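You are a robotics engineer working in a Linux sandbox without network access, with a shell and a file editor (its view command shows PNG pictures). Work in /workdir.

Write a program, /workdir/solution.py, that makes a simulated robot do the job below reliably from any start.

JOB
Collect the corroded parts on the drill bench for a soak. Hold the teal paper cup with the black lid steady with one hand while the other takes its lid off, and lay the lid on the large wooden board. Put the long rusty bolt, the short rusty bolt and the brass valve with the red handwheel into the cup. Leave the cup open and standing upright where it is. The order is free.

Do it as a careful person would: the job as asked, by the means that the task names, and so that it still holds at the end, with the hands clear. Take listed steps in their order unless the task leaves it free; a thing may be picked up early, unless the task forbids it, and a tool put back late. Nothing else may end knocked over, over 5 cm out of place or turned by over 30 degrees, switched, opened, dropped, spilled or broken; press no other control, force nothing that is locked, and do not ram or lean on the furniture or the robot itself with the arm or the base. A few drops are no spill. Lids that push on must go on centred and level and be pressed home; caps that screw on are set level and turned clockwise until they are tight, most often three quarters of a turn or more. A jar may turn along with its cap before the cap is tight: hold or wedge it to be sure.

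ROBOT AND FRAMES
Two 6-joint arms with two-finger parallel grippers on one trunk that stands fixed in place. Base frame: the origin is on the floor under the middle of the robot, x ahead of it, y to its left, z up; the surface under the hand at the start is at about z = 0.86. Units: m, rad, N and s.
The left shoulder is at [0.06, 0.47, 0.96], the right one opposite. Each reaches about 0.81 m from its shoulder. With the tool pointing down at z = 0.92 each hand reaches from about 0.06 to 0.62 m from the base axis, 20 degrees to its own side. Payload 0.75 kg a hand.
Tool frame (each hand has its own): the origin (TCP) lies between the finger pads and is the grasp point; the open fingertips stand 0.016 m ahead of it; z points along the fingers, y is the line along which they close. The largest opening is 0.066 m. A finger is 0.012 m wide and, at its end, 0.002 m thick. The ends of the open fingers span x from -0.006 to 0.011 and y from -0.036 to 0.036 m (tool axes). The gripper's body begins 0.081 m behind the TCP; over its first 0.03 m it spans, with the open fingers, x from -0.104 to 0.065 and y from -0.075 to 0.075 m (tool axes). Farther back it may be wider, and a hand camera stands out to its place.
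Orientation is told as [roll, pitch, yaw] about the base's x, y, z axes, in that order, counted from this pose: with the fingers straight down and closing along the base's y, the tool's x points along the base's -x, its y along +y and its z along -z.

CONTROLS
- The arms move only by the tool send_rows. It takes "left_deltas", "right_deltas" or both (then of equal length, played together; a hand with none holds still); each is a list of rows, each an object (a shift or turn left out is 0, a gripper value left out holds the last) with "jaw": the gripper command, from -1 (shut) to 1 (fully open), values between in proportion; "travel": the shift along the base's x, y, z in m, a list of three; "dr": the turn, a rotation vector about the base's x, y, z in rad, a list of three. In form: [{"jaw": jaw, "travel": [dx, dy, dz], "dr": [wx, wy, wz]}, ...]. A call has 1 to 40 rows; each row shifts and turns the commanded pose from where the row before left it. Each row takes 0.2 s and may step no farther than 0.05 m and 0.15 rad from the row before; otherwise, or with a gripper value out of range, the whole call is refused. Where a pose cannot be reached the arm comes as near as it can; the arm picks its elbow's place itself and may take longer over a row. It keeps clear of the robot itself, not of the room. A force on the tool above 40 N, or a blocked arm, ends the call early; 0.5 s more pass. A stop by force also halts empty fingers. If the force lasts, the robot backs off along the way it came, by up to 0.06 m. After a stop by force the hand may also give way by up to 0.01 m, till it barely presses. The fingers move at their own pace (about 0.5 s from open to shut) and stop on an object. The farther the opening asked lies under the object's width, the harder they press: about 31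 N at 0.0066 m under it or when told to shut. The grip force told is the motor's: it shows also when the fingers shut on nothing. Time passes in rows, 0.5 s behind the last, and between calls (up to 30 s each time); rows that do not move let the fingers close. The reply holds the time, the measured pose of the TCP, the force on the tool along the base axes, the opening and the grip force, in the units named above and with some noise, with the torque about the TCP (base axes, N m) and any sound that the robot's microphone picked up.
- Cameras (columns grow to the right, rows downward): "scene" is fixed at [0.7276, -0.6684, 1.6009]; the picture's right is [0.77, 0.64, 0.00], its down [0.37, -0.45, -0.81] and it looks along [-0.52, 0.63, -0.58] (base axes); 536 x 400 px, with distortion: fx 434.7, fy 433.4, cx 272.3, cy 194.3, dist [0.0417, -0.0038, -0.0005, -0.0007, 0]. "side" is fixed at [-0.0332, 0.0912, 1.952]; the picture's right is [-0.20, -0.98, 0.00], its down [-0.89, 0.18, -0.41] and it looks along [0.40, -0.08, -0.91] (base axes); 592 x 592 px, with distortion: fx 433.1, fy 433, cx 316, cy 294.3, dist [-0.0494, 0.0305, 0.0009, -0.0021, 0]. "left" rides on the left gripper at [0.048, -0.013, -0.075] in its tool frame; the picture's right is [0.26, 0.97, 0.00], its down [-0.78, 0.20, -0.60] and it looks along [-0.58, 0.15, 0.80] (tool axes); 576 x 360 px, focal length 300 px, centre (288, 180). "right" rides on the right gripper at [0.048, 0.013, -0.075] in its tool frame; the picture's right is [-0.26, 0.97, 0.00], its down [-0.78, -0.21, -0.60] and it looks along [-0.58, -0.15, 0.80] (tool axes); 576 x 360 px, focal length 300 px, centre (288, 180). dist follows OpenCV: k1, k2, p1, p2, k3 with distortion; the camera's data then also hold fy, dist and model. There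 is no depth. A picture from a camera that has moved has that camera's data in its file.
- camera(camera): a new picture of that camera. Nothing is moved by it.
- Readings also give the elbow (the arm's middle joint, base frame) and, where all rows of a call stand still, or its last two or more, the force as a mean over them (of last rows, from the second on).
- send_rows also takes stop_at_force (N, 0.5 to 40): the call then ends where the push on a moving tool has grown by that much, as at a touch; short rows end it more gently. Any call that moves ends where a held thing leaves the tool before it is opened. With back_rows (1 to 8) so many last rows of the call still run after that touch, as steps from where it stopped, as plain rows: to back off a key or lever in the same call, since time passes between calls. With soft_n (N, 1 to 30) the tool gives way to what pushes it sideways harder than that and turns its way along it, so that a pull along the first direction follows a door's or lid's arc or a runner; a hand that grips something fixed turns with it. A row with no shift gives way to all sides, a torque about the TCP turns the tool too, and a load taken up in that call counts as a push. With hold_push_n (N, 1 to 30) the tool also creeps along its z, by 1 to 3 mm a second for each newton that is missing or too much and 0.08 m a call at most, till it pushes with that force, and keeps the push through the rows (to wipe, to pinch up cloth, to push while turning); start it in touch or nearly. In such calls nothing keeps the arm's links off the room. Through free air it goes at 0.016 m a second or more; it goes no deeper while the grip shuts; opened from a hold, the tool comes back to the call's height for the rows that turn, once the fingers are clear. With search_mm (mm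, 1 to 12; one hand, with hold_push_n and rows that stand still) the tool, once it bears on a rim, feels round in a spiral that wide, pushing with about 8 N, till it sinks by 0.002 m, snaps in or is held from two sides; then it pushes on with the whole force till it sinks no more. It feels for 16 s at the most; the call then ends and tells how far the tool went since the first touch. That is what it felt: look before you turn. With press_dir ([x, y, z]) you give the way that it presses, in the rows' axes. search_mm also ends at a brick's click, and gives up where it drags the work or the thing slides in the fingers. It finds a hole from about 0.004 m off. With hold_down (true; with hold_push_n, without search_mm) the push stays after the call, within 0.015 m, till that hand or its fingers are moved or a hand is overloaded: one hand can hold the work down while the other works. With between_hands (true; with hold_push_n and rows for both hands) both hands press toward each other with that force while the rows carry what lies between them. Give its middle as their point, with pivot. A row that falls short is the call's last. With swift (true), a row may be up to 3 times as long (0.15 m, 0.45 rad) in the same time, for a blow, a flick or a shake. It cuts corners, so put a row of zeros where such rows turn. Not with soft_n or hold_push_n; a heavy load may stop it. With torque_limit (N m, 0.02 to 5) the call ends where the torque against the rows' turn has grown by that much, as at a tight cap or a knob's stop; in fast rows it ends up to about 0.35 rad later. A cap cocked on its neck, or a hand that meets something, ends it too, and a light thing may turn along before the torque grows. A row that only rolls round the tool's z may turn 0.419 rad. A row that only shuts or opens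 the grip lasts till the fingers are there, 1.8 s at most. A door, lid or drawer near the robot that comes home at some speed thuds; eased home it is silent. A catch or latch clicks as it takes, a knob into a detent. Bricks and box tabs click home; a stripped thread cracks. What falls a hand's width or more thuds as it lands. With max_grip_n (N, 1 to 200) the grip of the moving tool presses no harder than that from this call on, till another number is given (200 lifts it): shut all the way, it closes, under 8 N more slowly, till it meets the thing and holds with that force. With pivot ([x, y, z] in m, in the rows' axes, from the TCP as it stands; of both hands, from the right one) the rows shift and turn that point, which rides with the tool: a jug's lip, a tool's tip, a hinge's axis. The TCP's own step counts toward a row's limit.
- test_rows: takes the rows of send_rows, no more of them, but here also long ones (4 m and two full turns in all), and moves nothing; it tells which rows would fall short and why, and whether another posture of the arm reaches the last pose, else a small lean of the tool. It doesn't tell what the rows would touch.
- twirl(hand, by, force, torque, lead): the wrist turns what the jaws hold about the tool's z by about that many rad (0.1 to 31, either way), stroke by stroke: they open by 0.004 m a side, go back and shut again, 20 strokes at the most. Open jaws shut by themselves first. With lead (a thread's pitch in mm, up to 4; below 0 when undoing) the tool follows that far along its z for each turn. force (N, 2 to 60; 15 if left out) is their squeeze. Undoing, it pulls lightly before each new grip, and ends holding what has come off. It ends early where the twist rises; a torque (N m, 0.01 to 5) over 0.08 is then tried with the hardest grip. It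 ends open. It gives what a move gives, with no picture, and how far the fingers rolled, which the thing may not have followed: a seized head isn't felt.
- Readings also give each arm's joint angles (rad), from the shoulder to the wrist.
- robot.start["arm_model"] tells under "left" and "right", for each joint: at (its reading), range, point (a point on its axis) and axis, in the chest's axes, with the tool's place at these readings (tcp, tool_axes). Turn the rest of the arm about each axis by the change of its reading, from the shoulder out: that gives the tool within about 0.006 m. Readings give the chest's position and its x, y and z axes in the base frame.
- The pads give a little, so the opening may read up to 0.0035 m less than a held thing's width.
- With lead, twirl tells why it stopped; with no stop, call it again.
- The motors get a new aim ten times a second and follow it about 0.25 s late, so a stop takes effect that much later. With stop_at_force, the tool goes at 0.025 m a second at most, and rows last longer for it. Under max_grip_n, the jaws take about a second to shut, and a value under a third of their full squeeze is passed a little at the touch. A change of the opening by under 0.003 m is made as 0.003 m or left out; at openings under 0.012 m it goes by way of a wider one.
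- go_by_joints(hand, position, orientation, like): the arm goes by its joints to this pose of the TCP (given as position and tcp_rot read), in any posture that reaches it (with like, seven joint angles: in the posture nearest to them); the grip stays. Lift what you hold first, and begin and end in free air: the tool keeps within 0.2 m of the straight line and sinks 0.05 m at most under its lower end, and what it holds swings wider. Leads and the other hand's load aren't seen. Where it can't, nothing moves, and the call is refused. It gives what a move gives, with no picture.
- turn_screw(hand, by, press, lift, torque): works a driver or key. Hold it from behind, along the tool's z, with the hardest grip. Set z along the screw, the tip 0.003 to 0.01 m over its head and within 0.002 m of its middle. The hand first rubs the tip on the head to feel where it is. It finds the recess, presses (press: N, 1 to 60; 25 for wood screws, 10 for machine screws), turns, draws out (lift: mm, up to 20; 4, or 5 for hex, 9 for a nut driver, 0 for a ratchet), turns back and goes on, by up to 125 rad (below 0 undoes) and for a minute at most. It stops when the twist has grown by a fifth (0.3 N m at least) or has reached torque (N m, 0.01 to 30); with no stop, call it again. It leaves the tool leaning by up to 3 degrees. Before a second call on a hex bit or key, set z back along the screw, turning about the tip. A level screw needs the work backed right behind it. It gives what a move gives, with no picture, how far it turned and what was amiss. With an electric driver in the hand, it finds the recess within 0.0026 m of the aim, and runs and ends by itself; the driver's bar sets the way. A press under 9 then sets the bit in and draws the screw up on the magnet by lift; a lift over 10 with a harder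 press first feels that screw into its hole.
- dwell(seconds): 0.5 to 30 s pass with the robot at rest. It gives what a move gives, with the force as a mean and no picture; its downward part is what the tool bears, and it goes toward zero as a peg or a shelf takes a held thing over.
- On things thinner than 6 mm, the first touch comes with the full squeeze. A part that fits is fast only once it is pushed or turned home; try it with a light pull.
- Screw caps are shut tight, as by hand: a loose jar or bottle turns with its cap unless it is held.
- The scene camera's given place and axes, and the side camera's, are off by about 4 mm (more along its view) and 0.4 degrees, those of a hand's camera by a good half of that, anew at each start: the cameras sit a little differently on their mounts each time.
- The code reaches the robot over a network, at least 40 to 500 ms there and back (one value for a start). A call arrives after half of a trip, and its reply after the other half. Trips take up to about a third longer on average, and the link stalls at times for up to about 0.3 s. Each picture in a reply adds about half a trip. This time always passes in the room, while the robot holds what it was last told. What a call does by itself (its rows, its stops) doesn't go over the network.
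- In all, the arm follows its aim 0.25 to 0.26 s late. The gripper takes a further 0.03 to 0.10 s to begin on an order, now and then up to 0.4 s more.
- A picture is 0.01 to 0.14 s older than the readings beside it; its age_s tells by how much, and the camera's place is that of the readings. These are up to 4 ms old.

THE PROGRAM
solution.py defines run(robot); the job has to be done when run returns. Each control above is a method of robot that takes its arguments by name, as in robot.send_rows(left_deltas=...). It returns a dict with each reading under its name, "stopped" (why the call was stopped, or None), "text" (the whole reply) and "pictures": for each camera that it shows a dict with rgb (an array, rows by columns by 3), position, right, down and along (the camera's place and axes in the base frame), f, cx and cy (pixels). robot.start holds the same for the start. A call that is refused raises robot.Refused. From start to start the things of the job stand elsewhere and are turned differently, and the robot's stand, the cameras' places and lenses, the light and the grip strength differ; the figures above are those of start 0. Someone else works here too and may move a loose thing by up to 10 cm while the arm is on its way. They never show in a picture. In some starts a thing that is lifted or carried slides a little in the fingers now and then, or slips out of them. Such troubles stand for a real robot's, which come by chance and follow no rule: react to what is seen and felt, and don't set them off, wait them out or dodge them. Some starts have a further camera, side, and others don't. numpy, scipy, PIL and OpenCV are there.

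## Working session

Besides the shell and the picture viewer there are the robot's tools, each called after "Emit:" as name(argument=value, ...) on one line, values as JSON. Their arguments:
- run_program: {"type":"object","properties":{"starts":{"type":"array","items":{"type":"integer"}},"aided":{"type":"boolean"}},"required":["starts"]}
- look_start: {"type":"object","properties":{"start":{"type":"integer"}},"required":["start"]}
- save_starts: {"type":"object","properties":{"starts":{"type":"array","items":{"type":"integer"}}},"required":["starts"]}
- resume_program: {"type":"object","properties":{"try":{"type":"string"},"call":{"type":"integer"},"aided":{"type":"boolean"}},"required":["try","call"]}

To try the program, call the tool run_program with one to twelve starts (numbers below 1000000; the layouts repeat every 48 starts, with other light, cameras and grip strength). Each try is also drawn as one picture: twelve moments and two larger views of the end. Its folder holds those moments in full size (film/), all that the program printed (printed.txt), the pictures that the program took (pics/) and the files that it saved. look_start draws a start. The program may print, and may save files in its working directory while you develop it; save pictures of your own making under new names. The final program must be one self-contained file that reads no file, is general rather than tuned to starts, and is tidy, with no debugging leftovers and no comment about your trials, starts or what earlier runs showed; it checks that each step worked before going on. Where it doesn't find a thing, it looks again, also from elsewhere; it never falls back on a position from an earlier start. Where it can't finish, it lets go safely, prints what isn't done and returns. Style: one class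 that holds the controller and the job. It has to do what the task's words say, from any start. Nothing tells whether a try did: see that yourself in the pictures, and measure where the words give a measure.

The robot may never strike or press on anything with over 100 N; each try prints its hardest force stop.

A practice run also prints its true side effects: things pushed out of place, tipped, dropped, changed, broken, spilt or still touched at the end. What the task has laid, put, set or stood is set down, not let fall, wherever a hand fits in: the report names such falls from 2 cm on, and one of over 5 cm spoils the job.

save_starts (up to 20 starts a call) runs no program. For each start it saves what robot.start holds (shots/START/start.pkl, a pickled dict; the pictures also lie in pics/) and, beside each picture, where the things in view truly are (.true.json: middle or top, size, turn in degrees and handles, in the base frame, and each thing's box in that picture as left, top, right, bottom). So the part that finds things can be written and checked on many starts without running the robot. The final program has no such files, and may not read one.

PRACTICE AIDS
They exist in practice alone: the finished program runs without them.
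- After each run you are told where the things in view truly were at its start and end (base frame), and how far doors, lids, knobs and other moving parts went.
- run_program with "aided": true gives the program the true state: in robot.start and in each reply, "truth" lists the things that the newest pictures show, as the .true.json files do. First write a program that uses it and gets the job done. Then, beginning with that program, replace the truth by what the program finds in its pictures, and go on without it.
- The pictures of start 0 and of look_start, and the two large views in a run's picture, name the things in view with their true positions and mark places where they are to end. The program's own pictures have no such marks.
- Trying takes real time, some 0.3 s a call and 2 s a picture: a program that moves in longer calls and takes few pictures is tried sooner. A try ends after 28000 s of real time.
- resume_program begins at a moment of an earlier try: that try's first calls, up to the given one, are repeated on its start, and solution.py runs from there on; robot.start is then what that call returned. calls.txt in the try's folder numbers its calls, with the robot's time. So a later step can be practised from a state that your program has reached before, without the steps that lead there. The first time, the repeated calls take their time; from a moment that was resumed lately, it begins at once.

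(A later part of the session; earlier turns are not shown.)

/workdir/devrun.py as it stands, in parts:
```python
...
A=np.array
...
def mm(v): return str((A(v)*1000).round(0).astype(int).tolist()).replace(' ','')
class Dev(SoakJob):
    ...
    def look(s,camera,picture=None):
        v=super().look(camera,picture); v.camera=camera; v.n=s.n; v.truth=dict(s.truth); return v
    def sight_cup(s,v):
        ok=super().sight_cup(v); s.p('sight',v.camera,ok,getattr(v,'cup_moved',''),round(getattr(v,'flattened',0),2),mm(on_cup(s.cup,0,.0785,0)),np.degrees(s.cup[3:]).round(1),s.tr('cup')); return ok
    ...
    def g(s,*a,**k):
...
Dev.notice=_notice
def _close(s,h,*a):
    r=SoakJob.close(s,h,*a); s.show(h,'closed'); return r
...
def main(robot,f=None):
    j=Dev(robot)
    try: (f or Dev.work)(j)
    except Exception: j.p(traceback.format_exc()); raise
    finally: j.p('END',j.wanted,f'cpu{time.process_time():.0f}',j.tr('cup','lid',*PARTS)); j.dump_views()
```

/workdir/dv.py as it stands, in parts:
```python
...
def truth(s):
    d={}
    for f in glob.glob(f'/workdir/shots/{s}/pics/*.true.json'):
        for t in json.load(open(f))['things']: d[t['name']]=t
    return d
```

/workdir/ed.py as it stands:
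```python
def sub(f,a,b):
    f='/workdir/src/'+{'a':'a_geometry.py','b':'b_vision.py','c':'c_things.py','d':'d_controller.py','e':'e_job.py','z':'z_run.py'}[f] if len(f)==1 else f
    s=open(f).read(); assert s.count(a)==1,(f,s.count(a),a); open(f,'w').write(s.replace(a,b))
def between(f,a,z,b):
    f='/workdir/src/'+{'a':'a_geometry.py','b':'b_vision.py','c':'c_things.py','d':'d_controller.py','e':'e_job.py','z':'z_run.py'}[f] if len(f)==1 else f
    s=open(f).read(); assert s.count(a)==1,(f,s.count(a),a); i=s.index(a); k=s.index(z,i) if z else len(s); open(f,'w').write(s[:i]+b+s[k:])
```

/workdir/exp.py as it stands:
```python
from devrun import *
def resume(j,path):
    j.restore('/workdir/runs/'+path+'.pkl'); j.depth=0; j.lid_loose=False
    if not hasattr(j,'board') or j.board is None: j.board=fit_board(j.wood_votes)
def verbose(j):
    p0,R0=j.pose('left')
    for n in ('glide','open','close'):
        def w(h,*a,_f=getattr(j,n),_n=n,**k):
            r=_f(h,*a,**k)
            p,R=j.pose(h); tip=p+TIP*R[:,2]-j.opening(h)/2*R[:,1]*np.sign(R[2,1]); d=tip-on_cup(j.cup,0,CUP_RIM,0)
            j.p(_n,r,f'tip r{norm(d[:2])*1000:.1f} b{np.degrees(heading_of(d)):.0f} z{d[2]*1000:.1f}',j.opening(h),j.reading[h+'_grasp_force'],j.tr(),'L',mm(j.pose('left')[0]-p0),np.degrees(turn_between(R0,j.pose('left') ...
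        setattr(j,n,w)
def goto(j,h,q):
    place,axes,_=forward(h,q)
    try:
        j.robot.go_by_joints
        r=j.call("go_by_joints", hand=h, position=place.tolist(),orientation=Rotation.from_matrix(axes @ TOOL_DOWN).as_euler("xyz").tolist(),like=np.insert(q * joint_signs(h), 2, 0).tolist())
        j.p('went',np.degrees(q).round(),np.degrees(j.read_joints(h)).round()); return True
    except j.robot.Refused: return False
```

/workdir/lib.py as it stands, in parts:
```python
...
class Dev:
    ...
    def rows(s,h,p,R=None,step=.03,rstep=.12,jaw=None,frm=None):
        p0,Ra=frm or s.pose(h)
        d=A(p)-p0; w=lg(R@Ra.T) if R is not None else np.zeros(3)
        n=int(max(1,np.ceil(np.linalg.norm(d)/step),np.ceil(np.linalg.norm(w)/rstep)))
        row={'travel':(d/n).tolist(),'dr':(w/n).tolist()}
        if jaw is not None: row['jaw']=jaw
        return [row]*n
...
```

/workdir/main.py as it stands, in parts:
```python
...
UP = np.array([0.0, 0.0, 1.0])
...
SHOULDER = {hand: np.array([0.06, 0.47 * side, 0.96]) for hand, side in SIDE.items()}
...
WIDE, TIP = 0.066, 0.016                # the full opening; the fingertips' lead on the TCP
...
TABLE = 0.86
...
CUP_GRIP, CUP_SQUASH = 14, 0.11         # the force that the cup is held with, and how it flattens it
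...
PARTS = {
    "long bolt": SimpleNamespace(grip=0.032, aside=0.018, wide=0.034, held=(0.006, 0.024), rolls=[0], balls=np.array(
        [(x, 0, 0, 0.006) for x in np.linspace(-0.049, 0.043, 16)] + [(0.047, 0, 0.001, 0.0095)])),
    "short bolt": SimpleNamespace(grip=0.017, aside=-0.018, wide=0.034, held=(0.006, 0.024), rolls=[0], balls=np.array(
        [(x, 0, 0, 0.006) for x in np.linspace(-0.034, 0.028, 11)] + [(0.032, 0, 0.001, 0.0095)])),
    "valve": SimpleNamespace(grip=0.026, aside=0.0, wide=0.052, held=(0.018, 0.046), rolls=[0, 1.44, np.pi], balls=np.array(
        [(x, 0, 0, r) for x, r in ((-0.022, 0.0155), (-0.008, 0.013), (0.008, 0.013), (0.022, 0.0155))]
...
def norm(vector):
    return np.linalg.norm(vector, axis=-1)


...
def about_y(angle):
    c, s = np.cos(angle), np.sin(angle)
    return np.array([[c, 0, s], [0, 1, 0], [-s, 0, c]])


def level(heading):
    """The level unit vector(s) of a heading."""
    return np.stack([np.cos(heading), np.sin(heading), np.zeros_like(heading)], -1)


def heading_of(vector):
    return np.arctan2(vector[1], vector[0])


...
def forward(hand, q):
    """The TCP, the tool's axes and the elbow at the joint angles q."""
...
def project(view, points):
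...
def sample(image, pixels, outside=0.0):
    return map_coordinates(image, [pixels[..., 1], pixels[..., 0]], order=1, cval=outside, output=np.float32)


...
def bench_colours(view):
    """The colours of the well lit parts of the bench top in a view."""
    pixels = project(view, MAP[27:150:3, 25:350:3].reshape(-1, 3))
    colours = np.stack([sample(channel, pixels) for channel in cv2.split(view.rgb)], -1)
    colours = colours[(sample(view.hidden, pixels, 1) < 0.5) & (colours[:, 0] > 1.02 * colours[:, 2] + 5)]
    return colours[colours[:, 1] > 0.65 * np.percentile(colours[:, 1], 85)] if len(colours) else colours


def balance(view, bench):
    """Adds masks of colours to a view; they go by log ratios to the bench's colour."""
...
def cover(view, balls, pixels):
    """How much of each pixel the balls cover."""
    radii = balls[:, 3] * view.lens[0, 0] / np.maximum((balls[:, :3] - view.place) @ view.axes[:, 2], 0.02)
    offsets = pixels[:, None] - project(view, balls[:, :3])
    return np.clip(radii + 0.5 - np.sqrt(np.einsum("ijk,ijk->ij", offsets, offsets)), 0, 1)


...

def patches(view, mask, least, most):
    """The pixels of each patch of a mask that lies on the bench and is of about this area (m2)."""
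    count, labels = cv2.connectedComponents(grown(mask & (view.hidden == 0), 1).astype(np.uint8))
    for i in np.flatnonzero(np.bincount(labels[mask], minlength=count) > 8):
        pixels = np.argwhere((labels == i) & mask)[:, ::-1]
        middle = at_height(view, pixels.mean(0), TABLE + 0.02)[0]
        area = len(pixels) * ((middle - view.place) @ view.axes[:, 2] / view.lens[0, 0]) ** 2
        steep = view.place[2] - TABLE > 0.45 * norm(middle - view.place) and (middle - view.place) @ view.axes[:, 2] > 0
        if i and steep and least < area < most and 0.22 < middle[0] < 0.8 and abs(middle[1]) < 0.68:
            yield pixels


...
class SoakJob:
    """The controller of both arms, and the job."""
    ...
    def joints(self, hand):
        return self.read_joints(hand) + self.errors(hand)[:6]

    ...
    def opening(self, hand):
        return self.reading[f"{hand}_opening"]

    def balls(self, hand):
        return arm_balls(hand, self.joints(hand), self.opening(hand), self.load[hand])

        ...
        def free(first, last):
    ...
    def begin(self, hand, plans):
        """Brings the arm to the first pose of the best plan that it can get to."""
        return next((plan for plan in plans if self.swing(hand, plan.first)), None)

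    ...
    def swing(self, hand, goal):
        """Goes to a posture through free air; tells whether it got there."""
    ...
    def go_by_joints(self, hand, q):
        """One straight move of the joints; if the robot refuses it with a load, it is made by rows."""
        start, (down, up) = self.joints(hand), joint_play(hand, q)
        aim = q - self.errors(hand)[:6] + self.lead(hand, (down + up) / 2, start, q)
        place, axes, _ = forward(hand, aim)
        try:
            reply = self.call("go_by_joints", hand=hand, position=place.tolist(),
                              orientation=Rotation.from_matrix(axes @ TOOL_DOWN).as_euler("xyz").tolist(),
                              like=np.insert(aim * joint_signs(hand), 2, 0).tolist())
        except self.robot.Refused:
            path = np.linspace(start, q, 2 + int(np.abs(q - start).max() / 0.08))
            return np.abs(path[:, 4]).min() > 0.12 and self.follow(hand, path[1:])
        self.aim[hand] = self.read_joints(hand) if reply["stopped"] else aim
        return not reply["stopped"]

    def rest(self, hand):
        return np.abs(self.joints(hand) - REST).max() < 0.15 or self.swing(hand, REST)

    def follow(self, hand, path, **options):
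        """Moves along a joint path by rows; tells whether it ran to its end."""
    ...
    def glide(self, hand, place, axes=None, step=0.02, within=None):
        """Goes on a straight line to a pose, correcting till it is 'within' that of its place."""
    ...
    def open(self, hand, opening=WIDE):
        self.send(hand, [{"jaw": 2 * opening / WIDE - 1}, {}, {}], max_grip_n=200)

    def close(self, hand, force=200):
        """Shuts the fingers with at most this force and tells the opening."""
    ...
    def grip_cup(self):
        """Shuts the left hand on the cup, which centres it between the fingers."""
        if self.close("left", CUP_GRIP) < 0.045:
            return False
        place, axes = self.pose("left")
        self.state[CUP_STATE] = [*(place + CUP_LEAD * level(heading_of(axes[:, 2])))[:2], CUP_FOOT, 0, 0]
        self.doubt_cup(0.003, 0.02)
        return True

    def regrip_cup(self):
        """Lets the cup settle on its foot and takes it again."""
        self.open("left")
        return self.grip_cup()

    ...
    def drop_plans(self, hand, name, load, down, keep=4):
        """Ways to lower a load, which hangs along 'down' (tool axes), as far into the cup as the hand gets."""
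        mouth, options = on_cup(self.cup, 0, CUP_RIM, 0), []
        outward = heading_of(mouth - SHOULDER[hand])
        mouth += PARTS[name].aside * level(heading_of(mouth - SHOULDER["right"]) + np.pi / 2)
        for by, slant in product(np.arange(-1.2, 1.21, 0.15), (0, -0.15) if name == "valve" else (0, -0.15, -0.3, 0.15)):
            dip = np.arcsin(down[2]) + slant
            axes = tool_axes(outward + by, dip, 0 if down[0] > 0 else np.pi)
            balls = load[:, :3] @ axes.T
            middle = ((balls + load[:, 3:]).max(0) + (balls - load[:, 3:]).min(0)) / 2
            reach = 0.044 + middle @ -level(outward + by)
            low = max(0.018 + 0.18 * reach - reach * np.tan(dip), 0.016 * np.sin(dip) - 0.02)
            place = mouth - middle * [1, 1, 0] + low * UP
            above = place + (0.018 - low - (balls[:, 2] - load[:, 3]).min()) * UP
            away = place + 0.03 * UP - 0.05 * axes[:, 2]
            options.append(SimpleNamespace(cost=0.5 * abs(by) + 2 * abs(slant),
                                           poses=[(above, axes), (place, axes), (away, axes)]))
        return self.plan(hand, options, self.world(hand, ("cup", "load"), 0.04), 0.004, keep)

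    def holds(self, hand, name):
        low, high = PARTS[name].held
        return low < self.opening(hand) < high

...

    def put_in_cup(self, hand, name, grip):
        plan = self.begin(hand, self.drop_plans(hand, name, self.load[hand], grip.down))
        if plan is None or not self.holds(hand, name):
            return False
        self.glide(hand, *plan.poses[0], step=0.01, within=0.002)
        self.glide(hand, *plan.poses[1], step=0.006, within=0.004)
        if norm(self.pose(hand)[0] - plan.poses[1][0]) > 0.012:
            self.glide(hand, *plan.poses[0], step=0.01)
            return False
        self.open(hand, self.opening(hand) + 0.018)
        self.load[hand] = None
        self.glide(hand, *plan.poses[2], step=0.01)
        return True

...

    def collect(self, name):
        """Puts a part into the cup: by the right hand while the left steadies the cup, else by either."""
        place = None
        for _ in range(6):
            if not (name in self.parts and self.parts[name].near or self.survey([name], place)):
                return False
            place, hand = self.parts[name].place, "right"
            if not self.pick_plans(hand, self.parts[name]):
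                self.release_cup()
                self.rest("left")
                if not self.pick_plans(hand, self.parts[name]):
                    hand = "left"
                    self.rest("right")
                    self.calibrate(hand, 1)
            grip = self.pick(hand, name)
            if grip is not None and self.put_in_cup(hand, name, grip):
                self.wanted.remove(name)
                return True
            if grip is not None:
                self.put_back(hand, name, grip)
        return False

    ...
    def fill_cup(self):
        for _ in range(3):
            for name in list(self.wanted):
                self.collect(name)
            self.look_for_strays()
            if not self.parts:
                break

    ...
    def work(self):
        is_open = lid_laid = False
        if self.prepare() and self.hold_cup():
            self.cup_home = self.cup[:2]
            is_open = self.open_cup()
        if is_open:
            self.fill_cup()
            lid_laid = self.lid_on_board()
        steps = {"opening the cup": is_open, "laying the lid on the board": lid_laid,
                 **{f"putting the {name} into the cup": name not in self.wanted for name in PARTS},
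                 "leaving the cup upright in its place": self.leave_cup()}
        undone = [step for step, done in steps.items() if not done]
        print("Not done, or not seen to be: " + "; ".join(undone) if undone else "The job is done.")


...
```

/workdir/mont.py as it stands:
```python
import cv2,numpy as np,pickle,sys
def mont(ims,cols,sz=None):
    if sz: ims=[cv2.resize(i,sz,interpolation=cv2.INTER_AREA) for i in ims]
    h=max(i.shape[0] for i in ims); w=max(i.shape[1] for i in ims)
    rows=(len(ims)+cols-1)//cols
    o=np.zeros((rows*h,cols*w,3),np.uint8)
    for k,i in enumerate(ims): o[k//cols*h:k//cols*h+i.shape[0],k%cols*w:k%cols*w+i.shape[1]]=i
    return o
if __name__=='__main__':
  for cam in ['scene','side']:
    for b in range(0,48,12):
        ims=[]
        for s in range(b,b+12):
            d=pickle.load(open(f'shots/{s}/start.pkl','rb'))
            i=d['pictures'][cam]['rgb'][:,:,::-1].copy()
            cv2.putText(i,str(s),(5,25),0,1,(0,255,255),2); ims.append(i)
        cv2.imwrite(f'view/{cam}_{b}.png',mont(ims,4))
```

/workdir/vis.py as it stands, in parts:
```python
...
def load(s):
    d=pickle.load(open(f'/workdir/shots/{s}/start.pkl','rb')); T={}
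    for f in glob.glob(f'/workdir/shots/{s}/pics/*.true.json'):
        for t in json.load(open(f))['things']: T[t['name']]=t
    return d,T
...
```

```bash
cd /workdir && cat solution.py; sed -n 262,270p src/e_job.py; ls runs | tail -5; cat runs/040_start103/log.txt | cut -c1-200 | head -90
```

```text
import sys; sys.path.insert(0,'/workdir')
from exp import *
import devrun
def f(j):
    resume(j,'039_start103/snap107')
    p,R=j.pose('left'); j.glide('left',np.r_[p[:2],TABLE+.026],R,step=.003); j.show('left'); j.regrip_cup()
    def gbj(h,q):
        start=j.joints(h)
        if start[4]*q[4]<0:
            path=np.linspace(start,q,2+int(np.abs(q-start).max()/.08)); r=j.follow(h,path[1:]); j.p('CROSS',np.degrees(start).round(),np.degrees(q).round(),np.degrees(j.joints(h)).round()); return r
        return SoakJob.go_by_joints(j,h,q)
    j.go_by_joints=gbj
    D=np.radians
    for q in ([30,10,80,-100,25,0],[30,10,80,-97,-25,2],[25,15,70,-60,26,-18],[30,10,80,-107,-25,12],[25,10,70,-20,30,70],[25,10,70,10,-20,50],[25,10,70,0,60,0]): j.swing('right',D(q))
    for name in ('valve','long bolt','short bolt'):
        PARTS[name].aside=0
        for k in range(3):
            if name not in j.parts: j.survey([name])
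            g=j.pick('right',name)
            if g: break
        def pics(tag):
            for c in ('right','scene'): v=j.look(c); v.load=j.load['right']; v.name=name; v.tag=tag; v.tool=j.pose('right')
        pics('picked')
        plan=j.begin('right',j.drop_plans('right',name,j.load['right'],g.down)); pics('hover')
        j.glide('right',*plan.poses[0],step=.01,within=.002)
        j.glide('right',*plan.poses[1],step=.006); pics('low')
        j.open('right',j.opening('right')+.018); j.load['right']=None; j.glide('right',*plan.poses[2],step=.01); pics('after'); j.p(j.tr('cup',*PARTS))
def run(robot): main(robot,f)
        return low < self.opening(hand) < high

    def pick(self, hand, name):
        """Takes a part from the bench; returns its grip, or None if it has moved or isn't held."""
        planned = self.parts[name]
        grip = self.begin(hand, self.pick_plans(hand, planned))
        if grip is None:
            return None
        self.open(hand, grip.wide)
039_start100
039_start101
039_start102
039_start103
040_start103
108   165  l [447,91,889] F [ 2. -0.  8.] op 0.0585 12.2 cup[454,85,942]y-113t2 lid[592,-99,898]y-159t0
111   169  closed l [446,90,887] F [1. 2. 5.] op 0.0585 11.5 cup[455,82,941]y-113t0 lid[592,-99,898]y-159t0
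111   169 <regrip_cup() True from 108 cup[455,82,941]y-113t0 lid[592,-99,898]y-159t0
113   173 CROSS [ 30.  10.  80. -99.  25.  -0.] [ 30.  10.  80. -97. -25.   2.] [ 30.  10.  80. -97. -25.   2.]
114   176 CROSS [ 30.  10.  80. -97. -25.   2.] [ 25.  15.  70. -60.  26. -18.] [ 25.  15.  70. -60.  26. -18.]
115   180 CROSS [ 25.  15.  70. -60.  26. -18.] [  30.   10.   80. -107.  -25.   12.] [  30.   10.   80. -107.  -25.   11.]
116   183 CROSS [  30.   10.   80. -107.  -25.   11.] [ 28.  10.  75. -63.   3.  41.] [ 28.  10.  75. -63.   3.  41.]
118   188 CROSS [ 25.  10.  70. -20.  30.  70.] [ 25.  10.  70.  10. -20.  50.] [ 25.  10.  70.  10. -20.  50.]
119   192 CROSS [ 25.  10.  70.  10. -20.  50.] [25. 10. 70.  0. 60.  0.] [25. 10. 70.  0. 60. -0.]
123   198  notice right w0.076 s:[-2,0]0d f0.93m0.00b0.20c0.27 v:[2,0]-1d f0.93m0.03b0.17c0.60
124   200 <pick(right,valve) None from 119 cup[455,82,941]y-113t0 valve[334,-440,888]y121t0
127   204  notice right w0.076 s:[-4,-2]0d f0.38m0.02b0.06c0.20 v:[2,-1]0d f0.88m0.05b0.17c0.70
130   208  notice right w0.076 v:[2,-1]-1d f0.92m0.03b0.22c0.74
132   213  inhand valve send_rows [-26,-1,-3] op 0.0308 33.5 dip 76 xup -0.25 t 0
133   214  closed r [323,-418,878] F [1. 3. 8.] op 0.0308 33.0 cup[454,82,941]y-113t0 valve[334,-440,888]y121t0
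135   218 <pick(right,valve) {end=3.14 roll=0.00 tilt=0.25 lean=0.00} from 124 cup[455,82,941]y-113t0 valve[303,-423,975]y121t1
138   220 inhand valve go_by_joints [-27,-2,5] op 0.0308 32.9 dip 65 xup 0.26 t 47
140   223 inhand valve go_by_joints [-31,-5,7] op 0.03 29.1 dip 8 xup 0.99 t 112
147   231 inhand valve send_rows [-28,-3,22] op 0.0296 32.4 dip 14 xup 0.97 t 141
153   236 cup[458,94,945]y-113t9 long bolt[363,-188,868]y-47t3 short bolt[439,-362,868]y164t4 valve[459,98,995]y-111t156
158   244  notice right w0.076 l:[1,-2]0d f0.79m0.02b0.07c0.32 s:[2,1]-1d f0.88m0.04b0.07c0.84
160   247  notice right w0.076 l:[0,-1]0d f0.98m0.01b0.09c0.80 s:[2,3]-2d f0.92m0.03b0.09c0.20
165   255  inhand long bolt send_rows [-28,-1,18] op 0.0109 33.0 dip 76 xup -0.25 t 2
166   256  closed r [339,-166,878] F [ 2.  4. 13.] op 0.0109 33.4 cup[455,90,944]y-113t6 long bolt[360,-189,868]y-47t2
168   260 <pick(right,long bolt) {end=0.00 roll=0.00 tilt=0.25 lean=0.00} from 153 cup[456,90,944]y-113t6 long bolt[333,-183,953]y-47t3
173   266 inhand long bolt go_by_joints [-31,-4,21] op 0.0109 33.3 dip 7 xup 0.99 t 100
179   274 inhand long bolt send_rows [-31,-2,15] op 0.0109 32.9 dip 10 xup 0.98 t 90
185   278 cup[454,87,943]y-113t3 long bolt[457,85,1049]y-115t89 short bolt[439,-362,868]y164t4 valve[455,89,967]y-113t179
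191   288  notice right w0.076 s:[6,-3]0d f0.83m0.03b0.06c0.20
193   290  notice right w0.076 s:[6,-3]0d f0.94m0.04b0.05c0.95
195   295  inhand short bolt send_rows [-23,-1,15] op 0.0191 32.5 dip 76 xup -0.25 t 4
196   296  closed r [464,-369,877] F [ 5. -0.  9.] op 0.0191 33.1 cup[455,87,943]y-113t3 short bolt[439,-361,868]y165t4
198   300 <pick(right,short bolt) {end=0.00 roll=0.00 tilt=0.25 lean=0.00} from 185 cup[455,87,943]y-113t3 short bolt[446,-375,957]y164t4
202   304 inhand short bolt go_by_joints [-18,-1,10] op 0.0109 32.8 dip 47 xup 0.68 t 60
204   308 inhand short bolt send_rows [-17,-3,14] op 0.0094 32.7 dip 15 xup 0.97 t 88
204   308 CROSS [  35.   23.   73.  -68.   15. -105.] [  47.   28.   70. -105.  -24.  -80.] [  47.   29.   70. -106.  -25.  -79.]
215   318 cup[456,86,943]y-113t3 long bolt[615,217,868]y-76t120 short bolt[482,81,1020]y153t65 valve[456,88,967]y-113t178
215   318 END ['long bolt', 'short bolt', 'valve'] cpu13 cup[456,86,943]y-113t3 lid[592,-99,898]y-159t0 long bolt[615,217,868]y-76t120 short bolt[482,81,1020]y153t65 valve[456,88,967]y-113t178
```

```bash
cd /workdir && cat lv.py; cat > t41.py <<'E'
from devrun import *
import sys
run=sys.argv[1]
V=[SimpleNamespace(**v) for v in pickle.load(open(f'runs/{run}/views.pkl','rb'))]
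C=pickle.load(open(f'runs/{run}/colours.pkl','rb'))
out=[]
for v in V:
    if v.camera!='right' or getattr(v,'tag','') not in ('picked','hover'): continue
    v.rgb=v.rgb.astype(np.float32)
    colours=bench_colours(v); bench=np.median(C['right'],0)
    balance(v,bench*(np.median(colours[:,1])/bench[1] if len(colours)>100 else 1))
    im=v.rgb.astype(np.uint8).copy(); m=im//3
    m[v.rust]=(255,128,0); m[v.brass]=(255,255,0); m[v.wheel]=(255,0,0); m[v.hidden>0]=m[v.hidden>0]//2+np.array([0,0,100],np.uint8)
    p,R=v.tool; B=p+v.load[:,:3]@R.T
    for b,r in zip(B,v.load[:,3]):
        c=project(v,b); cv2.circle(im,(int(c[0]),int(c[1])),int(r*300/((b-v.place)@v.axes[:,2])),(0,255,0),1)
    out.append(np.hstack([im,m]))
im=np.vstack([np.hstack(out[i:i+2]) for i in range(0,len(out),2)])
cv2.imwrite('view/c.png',cv2.resize(im,None,fx=.75,fy=.75,interpolation=cv2.INTER_AREA)[...,::-1])
E
python t41.py 040_start103
```

```text
"""lv.py RUN cam [cols] [scale] [indices]: montage of a run's pictures"""
import sys,glob,cv2,numpy as np,os
from mont import mont
run=sorted(glob.glob(f'runs/{sys.argv[1]}*'))[-1]
cams=sys.argv[2].split(',')
cols=int(sys.argv[3]) if len(sys.argv)>3 else 3
sc=float(sys.argv[4]) if len(sys.argv)>4 else 1
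fs=[f for f in sorted(glob.glob(run+'/pics/*.png')) if any(f.endswith(c+'.png') for c in cams)]
if len(sys.argv)>5: fs=eval('fs'+sys.argv[5])
ims=[]
for f in fs:
    i=cv2.imread(f); i=(255*(i/255.)**float(os.environ.get('G',0.8))).astype(np.uint8)
    i=cv2.resize(i,None,fx=sc,fy=sc,interpolation=cv2.INTER_AREA if sc<1 else cv2.INTER_CUBIC)
    cv2.putText(i,os.path.basename(f)[:-4],(5,18),0,.6,(0,255,255),2); ims.append(i)
cv2.imwrite('view/c.png',mont(ims,cols))
```

View /workdir/view/c.png

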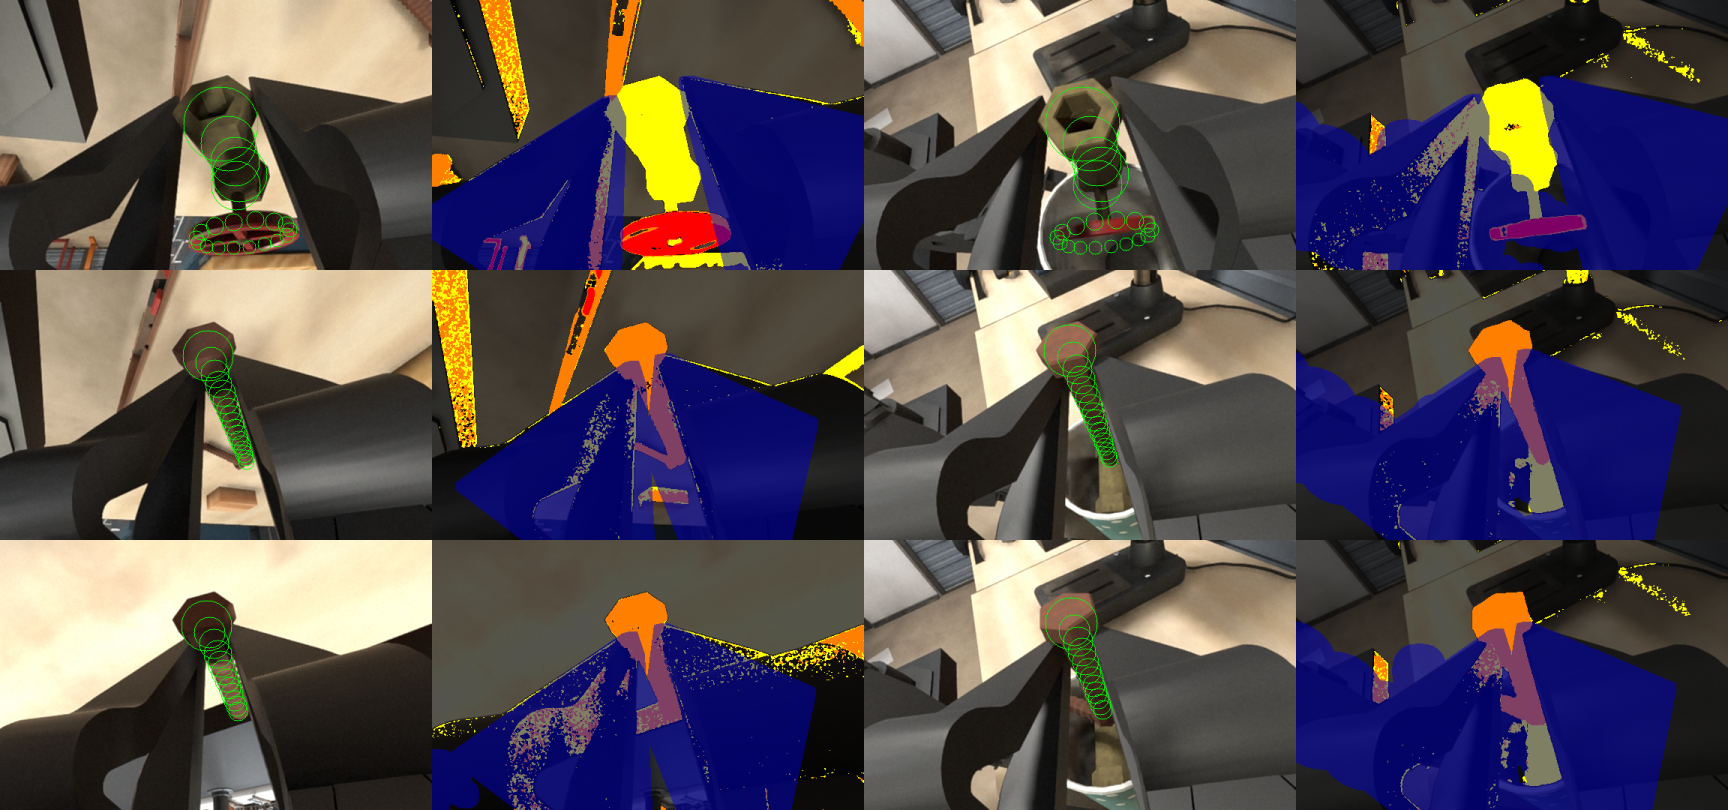

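```bash
cd /workdir && cat > e1.py <<'E'
from ed import *
sub('c','''def patches(view, mask, least, most):''','''def fit_load(view, name, load, place, axes):
    """A held part's balls as the hand's camera shows them, and their turn about the line of the grip."""
    pixels, pads = np.mgrid[150:430:4, 0:360:4].reshape(2, -1).T, 0.008 * UP
    body, rim = (2 * sample(colour, pixels) - 1 for colour in (view.brass if name == "valve" else view.rust, view.wheel))
    wheel = PARTS[name].balls[:, 2] > 0.03

    def moved(by):
        return np.c_[(load[:, :3] - pads) @ about_y(by[1] / 0.04).T + pads + by * [1, 0, 1], load[:, 3]]

    def score(by):
        covered = cover(view, np.c_[place + moved(by)[:, :3] @ axes.T, load[:, 3]], pixels)
        on_rim = covered[:, wheel].max(1, initial=0)
        return covered[:, ~wheel].max(1) * (1 - on_rim) @ np.maximum(body, rim) + on_rim @ rim - 1500 * norm(by * [1, 0.5, 1])

    best = max(np.array(list(product((-0.01, 0, 0.01), np.arange(-0.02, 0.061, 0.01), (-0.005, 0, 0.005)))), key=score)
    for step in np.repeat((0.004, 0.002, 0.001), 3):
        best = max(best + step * np.vstack([np.zeros(3), np.eye(3), -np.eye(3)]), key=score)
    return moved(best), about_y(best[1] / 0.04)


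def patches(view, mask, least, most):''')
E
python e1.py; cat > t42.py <<'E'
from devrun import *
import sys,time
out=[]
for run in sys.argv[1:]:
  V=[SimpleNamespace(**v) for v in pickle.load(open(f'runs/{run}/views.pkl','rb'))]
  C=pickle.load(open(f'runs/{run}/colours.pkl','rb'))
  for v in V:
    if v.camera!='right' or getattr(v,'tag','') not in ('picked','hover','low'): continue
    v.rgb=v.rgb.astype(np.float32)
    colours=bench_colours(v); bench=np.median(C['right'],0)
    balance(v,bench*(np.median(colours[:,1])/bench[1] if len(colours)>100 else 1))
    im=v.rgb.astype(np.uint8).copy()
    p,R=v.tool; t0=time.time(); L,T=fit_load(v,v.name,v.load,p,R); B=p+L[:,:3]@R.T
    t=v.truth[v.name]; c=(A(t['centre'])-p)@R
    mid=lambda L: (L[0,:3]+L[-1,:3])/2 if v.name!='valve' else L[:4,:3].mean(0)+.35*(L[5:,:3].mean(0)-L[:4,:3].mean(0))
    print(v.name,v.tag,'turn',np.degrees(np.arctan2(T[0,2],T[0,0])).round(),'nominal',mm(mid(v.load)),'fit',mm(mid(L)),'truth',mm(c),'max',mm(norm(L-v.load).max()),f'{time.time()-t0:.2f}s')
    for b,r in zip(B,v.load[:,3]):
        c=project(v,b); cv2.circle(im,(int(c[0]),int(c[1])),int(r*300/((b-v.place)@v.axes[:,2])),(0,255,0),1)
    out.append(im[:,130:450])
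from mont import mont
cv2.imwrite('view/c.png',mont([i[...,::-1] for i in out],5))
E
python t42.py 040_start103
```

```text
valve picked turn 0.0 nominal [-28,0,-3] fit [-28,0,-3] truth [-26,-1,-4] max 0 0.23s
valve hover turn 13.0 nominal [-28,0,-3] fit [-27,0,0] truth [-32,-3,6] max 10 0.23s
valve low turn 52.0 nominal [-28,0,-3] fit [-26,0,16] truth [-28,-3,22] max 45 0.23s
long bolt picked turn 3.0 nominal [-32,0,16] fit [-28,0,14] truth [-27,0,18] max 6 0.17s
long bolt hover turn 3.0 nominal [-32,0,16] fit [-30,0,16] truth [-32,-3,20] max 4 0.17s
long bolt low turn -3.0 nominal [-32,0,16] fit [-28,0,11] truth [-32,-2,16] max 9 0.17s
short bolt picked turn 0.0 nominal [-18,0,13] fit [-15,0,10] truth [-20,-1,15] max 4 0.12s
short bolt hover turn -3.0 nominal [-18,0,13] fit [-16,0,9] truth [-17,-3,14] max 6 0.12s
short bolt low turn -6.0 nominal [-18,0,13] fit [-16,0,9] truth [-17,-2,11] max 7 0.11s
```

View /workdir/view/c.png

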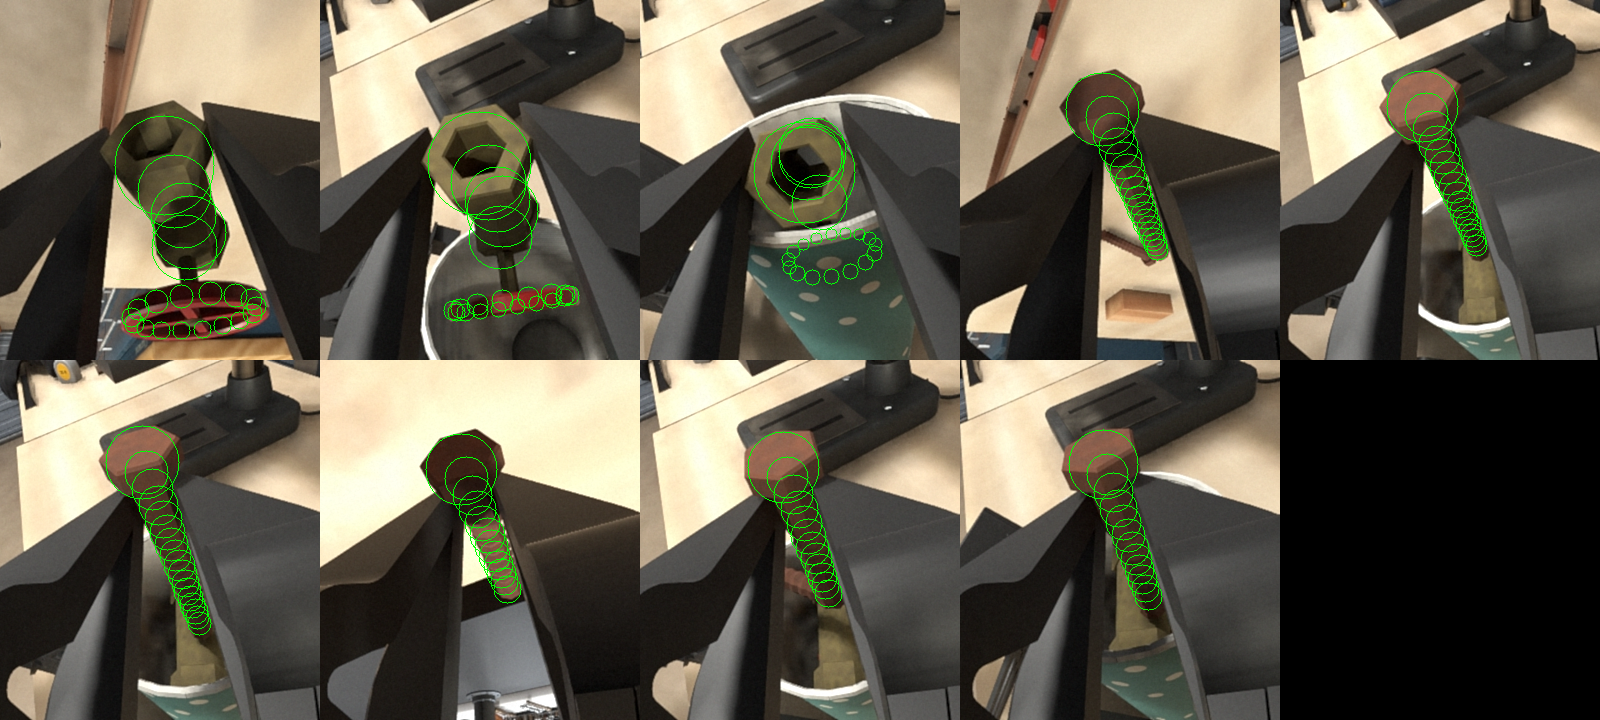

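```bash
cd /workdir && cat > e2.py <<'E'
from ed import *
sub('c',"covered = cover(view, np.c_[place + moved(by)[:, :3] @ axes.T, load[:, 3]], pixels)","covered = cover(view, np.c_[place + moved(by)[:, :3] @ axes.T, 1.12 * load[:, 3]], pixels)")
sub('a','grip=0.032, aside=0.018, ','grip=0.028, ')
sub('a','grip=0.017, aside=-0.018, ','grip=0.013, ')
sub('a','grip=0.026, aside=0.0, ','grip=0.026, ')
sub('e','''        mouth += PARTS[name].aside * level(heading_of(mouth - SHOULDER["right"]) + np.pi / 2)\n''','')
sub('d','''"""One straight move of the joints; if the robot refuses it with a load, it is made by rows."""''','''"""One straight move of the joints; one that the robot won't make by itself is made by rows."""''')
sub('d','''            path = np.linspace(start, q, 2 + int(np.abs(q - start).max() / 0.08))
            return np.abs(path[:, 4]).min() > 0.12 and self.follow(hand, path[1:])''','''            return self.follow(hand, np.linspace(start, q, 2 + int(np.abs(q - start).max() / 0.08))[1:])''')
sub('d','{"jaw": 2 * opening / WIDE - 1}','{"jaw": min(2 * opening / WIDE - 1, 1)}')
sub('e','''        if self.close("left", CUP_GRIP) < 0.045:
            return False
''','''        if self.close("left", CUP_GRIP) < 0.045:
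            return False
        self.seat_cup()
''')
sub('e','''"""Shuts the left hand on the cup, which centres it between the fingers."""''','''"""Shuts the left hand on the cup, which centres it between the fingers, and holds it down."""''')
sub('e','''    def regrip_cup(self):
        """Lets the cup settle on its foot and takes it again."""
''','''    def seat_cup(self):
        """Lowers the left hand till the cup bears lightly on the bench."""
        place, axes = self.pose("left")
        self.glide("left", np.r_[place[:2], TABLE + 0.026], axes, step=0.003)

    def regrip_cup(self):
        """Lets the cup settle on its foot and takes it again."""
        self.seat_cup()
''')
sub('e','''        if is_open:
            self.fill_cup()''','''        if is_open:
            self.regrip_cup()
            self.fill_cup()''')
between('e','    def put_in_cup(','    def collect(','''    def load_stays(self, hand, name, grip):
        """Looks at the held part and tells whether it sits as thought; if not, notes how it has slid."""
        load, pivot = fit_load(self.look(hand), name, self.load[hand], *self.pose(hand))
        if norm(load - self.load[hand]).max() < (0.004 if name == "valve" else 0.01):
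            return True
        self.load[hand], grip.down = load, pivot @ grip.down
        return False

    def put_in_cup(self, hand, name, grip):
        """Lowers the held part into the cup and lets go of it there; tells whether it did."""
        for _ in range(5):
            plan = self.begin(hand, self.drop_plans(hand, name, self.load[hand], grip.down))
            if plan is None or not self.holds(hand, name):
                return False
            above, inside, away = plan.poses
            self.glide(hand, *above, step=0.01, within=0.002)
            if not self.load_stays(hand, name, grip):
                continue
            self.glide(hand, *inside, step=0.006, within=0.004)
            if norm(self.pose(hand)[0] - inside[0]) < 0.012 and self.holds(hand, name):
                self.open(hand, self.opening(hand) + 0.018)
                self.load[hand] = None
                self.glide(hand, *away, step=0.01)
                self.sight_cup(self.look(hand))
                return True
            self.glide(hand, *above, step=0.01)
        return False

    def put_back(self, hand, name, grip):
        """Sets a part down where it was taken, if the hand still holds it; tells whether the hand is free."""
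        if self.holds(hand, name):
            if not (self.swing(hand, grip.first) or self.rest(hand) and self.swing(hand, grip.first)):
                return False
            for pose in grip.poses:
                self.glide(hand, *pose, step=0.008, within=0.003)
            self.open(hand, grip.wide)
            self.glide(hand, *grip.poses[0])
        self.load[hand] = None
        return True

''')
sub('e','''            if grip is not None:
                self.put_back(hand, name, grip)
        return False''','''            if grip is not None and not self.put_back(hand, name, grip):
                break
        return False''')
sub('e','''                self.collect(name)
''','''                self.collect(name)
                if any(load is not None for load in self.load.values()):
                    return
''')
sub('e','above = place + (0.018 - low','above = place + (0.022 - low')
sub('devrun.py','def _close(','''def _stays(s,h,name,g):
    old=s.load[h].copy(); r=SoakJob.load_stays(s,h,name,g); v=s.views[-1]; v.tag='hover'; v.name=name; v.load=old; v.tool=s.pose(h)
    if not r: s.p('SLID',name,mm(norm(s.load[h]-old).max()),'dip',np.degrees(np.arcsin(g.down[2])).round())
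    return r
Dev.load_stays=_stays
def _gbj(s,h,q):
    if s.load[h] is not None:
        xs=[(lambda p,R,_:(p+R@s.load[h][:,:3].mean(0)))(*forward(h,k)) for k in np.linspace(s.joints(h),q,8)]; k=min(xs,key=lambda p:p[0])
        if k[0]<.30: s.p('OFFBENCH',mm(k))
    return SoakJob.go_by_joints(s,h,q)
Dev.go_by_joints=_gbj
def _close(''')
E
python e2.py && python t42.py 040_start103 && cat > stub.py <<'E'
import sys; sys.path.insert(0,'/workdir')
import devrun
def run(robot): devrun.main(robot)
E
cp stub.py solution.py; grep -n "" runs/039_start103/log.txt | sed -n 1,30p | cut -c1-200
```

```text
valve picked turn 1.0 nominal [-28,0,-3] fit [-28,0,-4] truth [-26,-1,-4] max 1 0.26s
valve hover turn 16.0 nominal [-28,0,-3] fit [-29,0,2] truth [-32,-3,6] max 13 0.26s
valve low turn 50.0 nominal [-28,0,-3] fit [-33,0,27] truth [-28,-3,22] max 56 0.27s
long bolt picked turn 1.0 nominal [-32,0,16] fit [-31,0,19] truth [-27,0,18] max 4 0.21s
long bolt hover turn 1.0 nominal [-32,0,16] fit [-32,0,18] truth [-32,-3,20] max 3 0.20s
long bolt low turn -4.0 nominal [-32,0,16] fit [-32,0,15] truth [-32,-2,16] max 5 0.17s
short bolt picked turn -1.0 nominal [-18,0,13] fit [-17,0,13] truth [-20,-1,15] max 2 0.14s
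short bolt hover turn -3.0 nominal [-18,0,13] fit [-18,0,12] truth [-17,-3,14] max 3 0.14s
short bolt low turn -4.0 nominal [-18,0,13] fit [-16,0,9] truth [-17,-2,11] max 6 0.14s
1:  4     6   sight left True False 1.0 [440,65,941] [-0. -0.] cup[453,87,941]y-113t0
2:  9    14   sight left True False 1.0 [439,67,941] [ 0. -0.] cup[453,87,941]y-113t0
3: 13    20   sight left True False 1.0 [434,67,941] [-0. -0.] cup[453,87,941]y-113t0
4: 15    24   sight left True False 1.0 [434,67,941] [-0.  -0.1] cup[453,87,941]y-113t0
5: 15    24  <calibrate(left,4) True from 0 
6: 19    32  <rest(left) True from 15 
7: 22    36   sight right True False 1.0 [445,75,941] [-0. -0.] cup[453,87,941]y-113t0
8: 28    45   sight right True False 1.0 [455,85,941] [-0. -0.] cup[453,87,941]y-113t0
9: 32    52   sight right True False 1.0 [455,84,941] [ 0. -0.] cup[453,87,941]y-113t0
10: 36    61   sight right True False 1.0 [455,85,941] [ 0. -0.] cup[453,87,941]y-113t0
11: 36    61  <calibrate(right,4) True from 19 
12: 36    61  cal left [ 2.69 -0.11 -0.4  -6.34  1.46 -0.3 ] [ 1.9 -1.1 -2.5] sd [0.11 0.14 0.15 0.07 0.06 0.19] [0.3 0.3 0.5]
13: 36    61  cal right [ 1.44  0.26 -0.09 -4.02 -1.    0.27] [-0.3 -1.   2.6] sd [0.1  0.14 0.17 0.08 0.06 0.26] [0.5 0.5 0.7]
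14: 36    61  notice scene w0.067 l:[2,5]1d f0.83m0.16b0.01c1.00 s:[5,5]-3d f0.82m0.15b0.03c0.98 v:[6,4]2d f0.73m0.07b0.06c0.81
15: 36    61  notice side w0.076
16: 37    61   notice scene w0.076
17: 38    61   notice side w0.076
18: 41    67    notice right w0.076 s:[4,-3]0d f0.91m0.09b0.04c0.98
19: 41    67   <look_at([444,-357]) view from 38 
20: 43    70    notice right w0.076 v:[3,-3]1d f0.82m0.09b0.11c0.86
21: 43    70   <look_at([330,-384]) view from 41 
22: 45    72    notice right w0.076 l:[2,-3]-1d f0.88m0.10b0.01c0.99 s:[4,-1]0d f0.62m0.02b0.03c0.20 v:[3,0]-5d f0.35m0.02b0.02c0.19
23: 45    72   <look_at([365,-183]) view from 43 
24: 45    72  <survey(['long bolt', 'short bolt', 'valve']) True from 36 
25: 47    75    notice right w0.076
26: 47    75   <look_at([645,-102,860],0.36) view from 45 
27: 47    75  <find_board() True from 45 cup[453,87,941]y-113t0 lid[453,87,1032]y-113t0
28: 47    75 <prepare() True from 0 cup[453,87,941]y-113t0 lid[453,87,1032]y-113t0
29: 47    75 drill [590,450,0,590,450,0] [0.59, 0.455, 1.041]
30: 53    84  sight left True True 1.0 [445,72,947] [0.6 2.7] cup[453,87,941]y-113t0
```

```bash
cd /workdir && cat t27.py; sed -n 30,42p runs/039_start103/log.txt | cut -c1-200; python t27.py 039_start103 prep 53
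```

```text
"""t27.py RUN SNAP n...: why did a cup sighting fail"""
from devrun import *
from mont import mont
import os; os.chdir('/tmp')
run,snap=sys.argv[1:3]
vs=pickle.load(open(f'/workdir/runs/{run}/views.pkl','rb')); cols=pickle.load(open(f'/workdir/runs/{run}/colours.pkl','rb'))
ims=[]
for d in vs:
    if d['n'] not in map(int,sys.argv[3:]): continue
    j=Dev.__new__(Dev); vars(j).update(pickle.load(open(f'/workdir/runs/{snap}.pkl','rb')))
    v=SimpleNamespace(**d); v.rgb=v.rgb.astype(np.float32); j.place_view(v)
    b=bench_colours(v); bench=np.median(cols[v.camera],0)
    balance(v,bench*(np.median(b[:,1])/bench[1] if len(b)>100 else 1))
    cup=j.cup
    rough,share=fit_cup_outline(v,cup,[.03,.03,.03,.08,.08])
    dots=white_dots(v)
    fit=rough is not None and fit_cup_dots(v,rough)
    fit2=fit_cup_dots(v,cup)
    print(v.n,np.degrees(v.read_q).round(0),'cup',cup,'rough',rough,share,len(dots),'\n  fit',fit and (fit[0],np.sqrt(np.diag(fit[1]))),'direct',fit2 and fit2[0])
    im=v.rgb.astype(np.uint8).copy()
    for p in dots: cv2.circle(im,tuple(int(x) for x in p),2,(255,0,0),-1)
    for p in cup_outline(v,cup)[0]: cv2.circle(im,tuple(int(x) for x in p),1,(255,255,0),-1)
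    ims.append(im[...,::-1]); ims.append(np.dstack([v.teal*255,v.teal*255,v.hidden*255]).astype(np.uint8))
cv2.imwrite('/workdir/view/c.png',mont(ims[:12],2))
 53    84  sight left True True 1.0 [445,72,947] [0.6 2.7] cup[453,87,941]y-113t0
 56    87  sight left True True 1.0 [455,85,940] [ 0. -0.] cup[453,87,941]y-113t0
 59    90  sight left True False 1.0 [455,86,940] [ 0. -0.] cup[453,87,941]y-113t0
 61    93  sight left True False 1.0 [455,86,940] [ 0. -0.] cup[453,87,941]y-113t0
 63    96  sight left True False 1.0 [455,86,940] [ 0. -0.] cup[453,87,941]y-113t0
 67   103  closed l [447,94,890] F [ 3. -0. -0.] op 0.0585 12.1 cup[454,88,943]y-113t0 lid[454,88,1034]y-113t0
 67   103 <hold_cup() True from 47 cup[454,88,943]y-113t0 lid[454,88,1034]y-113t0
 71   107   sight right True False 1.0 [456,85,943] [-0.3  0.8] cup[454,87,944]y-113t1
 85   126   NOTE send_rows  ['heard: pop']
 91   137   closed r [448,67,1053] F [ -7. -11.   1.] op 0.0156 8.6 cup[456,88,950]y-112t2 lid[465,107,1043]y-112t12
 92   140  <take_lid(0) True from 67 cup[456,88,951]y-113t2 lid[460,98,1081]y-112t13
 95   144   notice scene w0.080
 96   144   notice side w0.080Traceback (most recent call last):
  File "/workdir/t27.py", line 10, in <module>
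    j=Dev.__new__(Dev); vars(j).update(pickle.load(open(f'/workdir/runs/{snap}.pkl','rb')))
                                                   ~~~~^^^^^^^^^^^^^^^^^^^^^^^^^^^^^^^^^^
FileNotFoundError: [Errno 2] No such file or directory: '/workdir/runs/prep.pkl'
```

```bash
cd /workdir && python t27.py 039_start103 039_start103/prep 53
```

```text
53 [-53.   3. 136. -21. -25.  20.] cup [ 0.4552  0.0849  0.8624 -0.0001 -0.0007] rough [ 0.4448  0.0675  0.8693 -0.0059  0.0679] 0.936 20 
  fit (array([0.4447, 0.068 , 0.8689, 0.0096, 0.0469]), array([0.0002, 0.0002, 0.0001, 0.0026, 0.0023])) direct None
```

View /workdir/view/c.png

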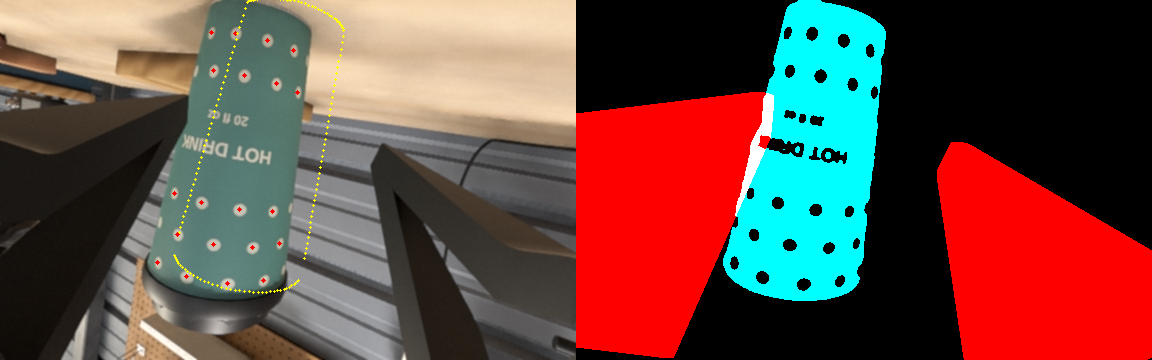

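```bash
cd /workdir && python - <<'E'
import pickle,numpy as np,glob,json
vs=pickle.load(open('runs/039_start103/views.pkl','rb'))
for v in vs:
    if 50<v['n']<64 and v['camera']=='left': print(v['n'],np.degrees(v['read_q']).round(1))
for f in sorted(glob.glob('runs/039_start103/pics/*left.json'))[:14]: print(f[-18:],json.load(open(f)).get('age_s'))
E
sed -n 46,60p runs/039_start103/calls.txt | cut -c1-260; grep -h "sight.*True True" runs/03[5-9]*/log.txt | cut -c1-120 | head -20
```

```text
53 [-53.    3.  136.5 -20.8 -25.1  19.8]
56 [-60.5   4.9 134.  -42.1 -29.1  34.2]
59 [-58.6   4.6 135.1 -40.3 -29.7  32.3]
61 [-56.4  15.9 130.7 -29.8 -34.4  22.1]
63 [-54.6  20.2 124.3 -28.3 -31.8  23. ]
pics/000_left.json 0.035
pics/005_left.json 0.052
pics/011_left.json 0.046
pics/016_left.json 0.035
pics/019_left.json 0.041
pics/066_left.json 0.046
pics/070_left.json 0.05
pics/073_left.json 0.049
pics/076_left.json 0.025
pics/078_left.json 0.047
pics/318_left.json 0.032
pics/319_left.json 0.048
46 74.9 s go_by_joints
47 75.1 s camera
48 77.2 s send_rows
49 78.9 s go_by_joints
50 80.5 s go_by_joints
51 82.0 s go_by_joints
52 83.5 s go_by_joints
53 83.6 s camera
54 85.3 s send_rows
55 86.8 s go_by_joints
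56 86.9 s camera
57 88.6 s send_rows
58 89.7 s go_by_joints
59 89.8 s camera
60 93.2 s send_rows
 38    59   sight right True True 1.0 [281,199,941] [0. 0.] cup[284,193,941]y22t0
 53    84  sight left True True 1.0 [445,72,947] [0.6 2.7] cup[453,87,941]y-113t0
 56    87  sight left True True 1.0 [455,85,940] [ 0. -0.] cup[453,87,941]y-113t0
```

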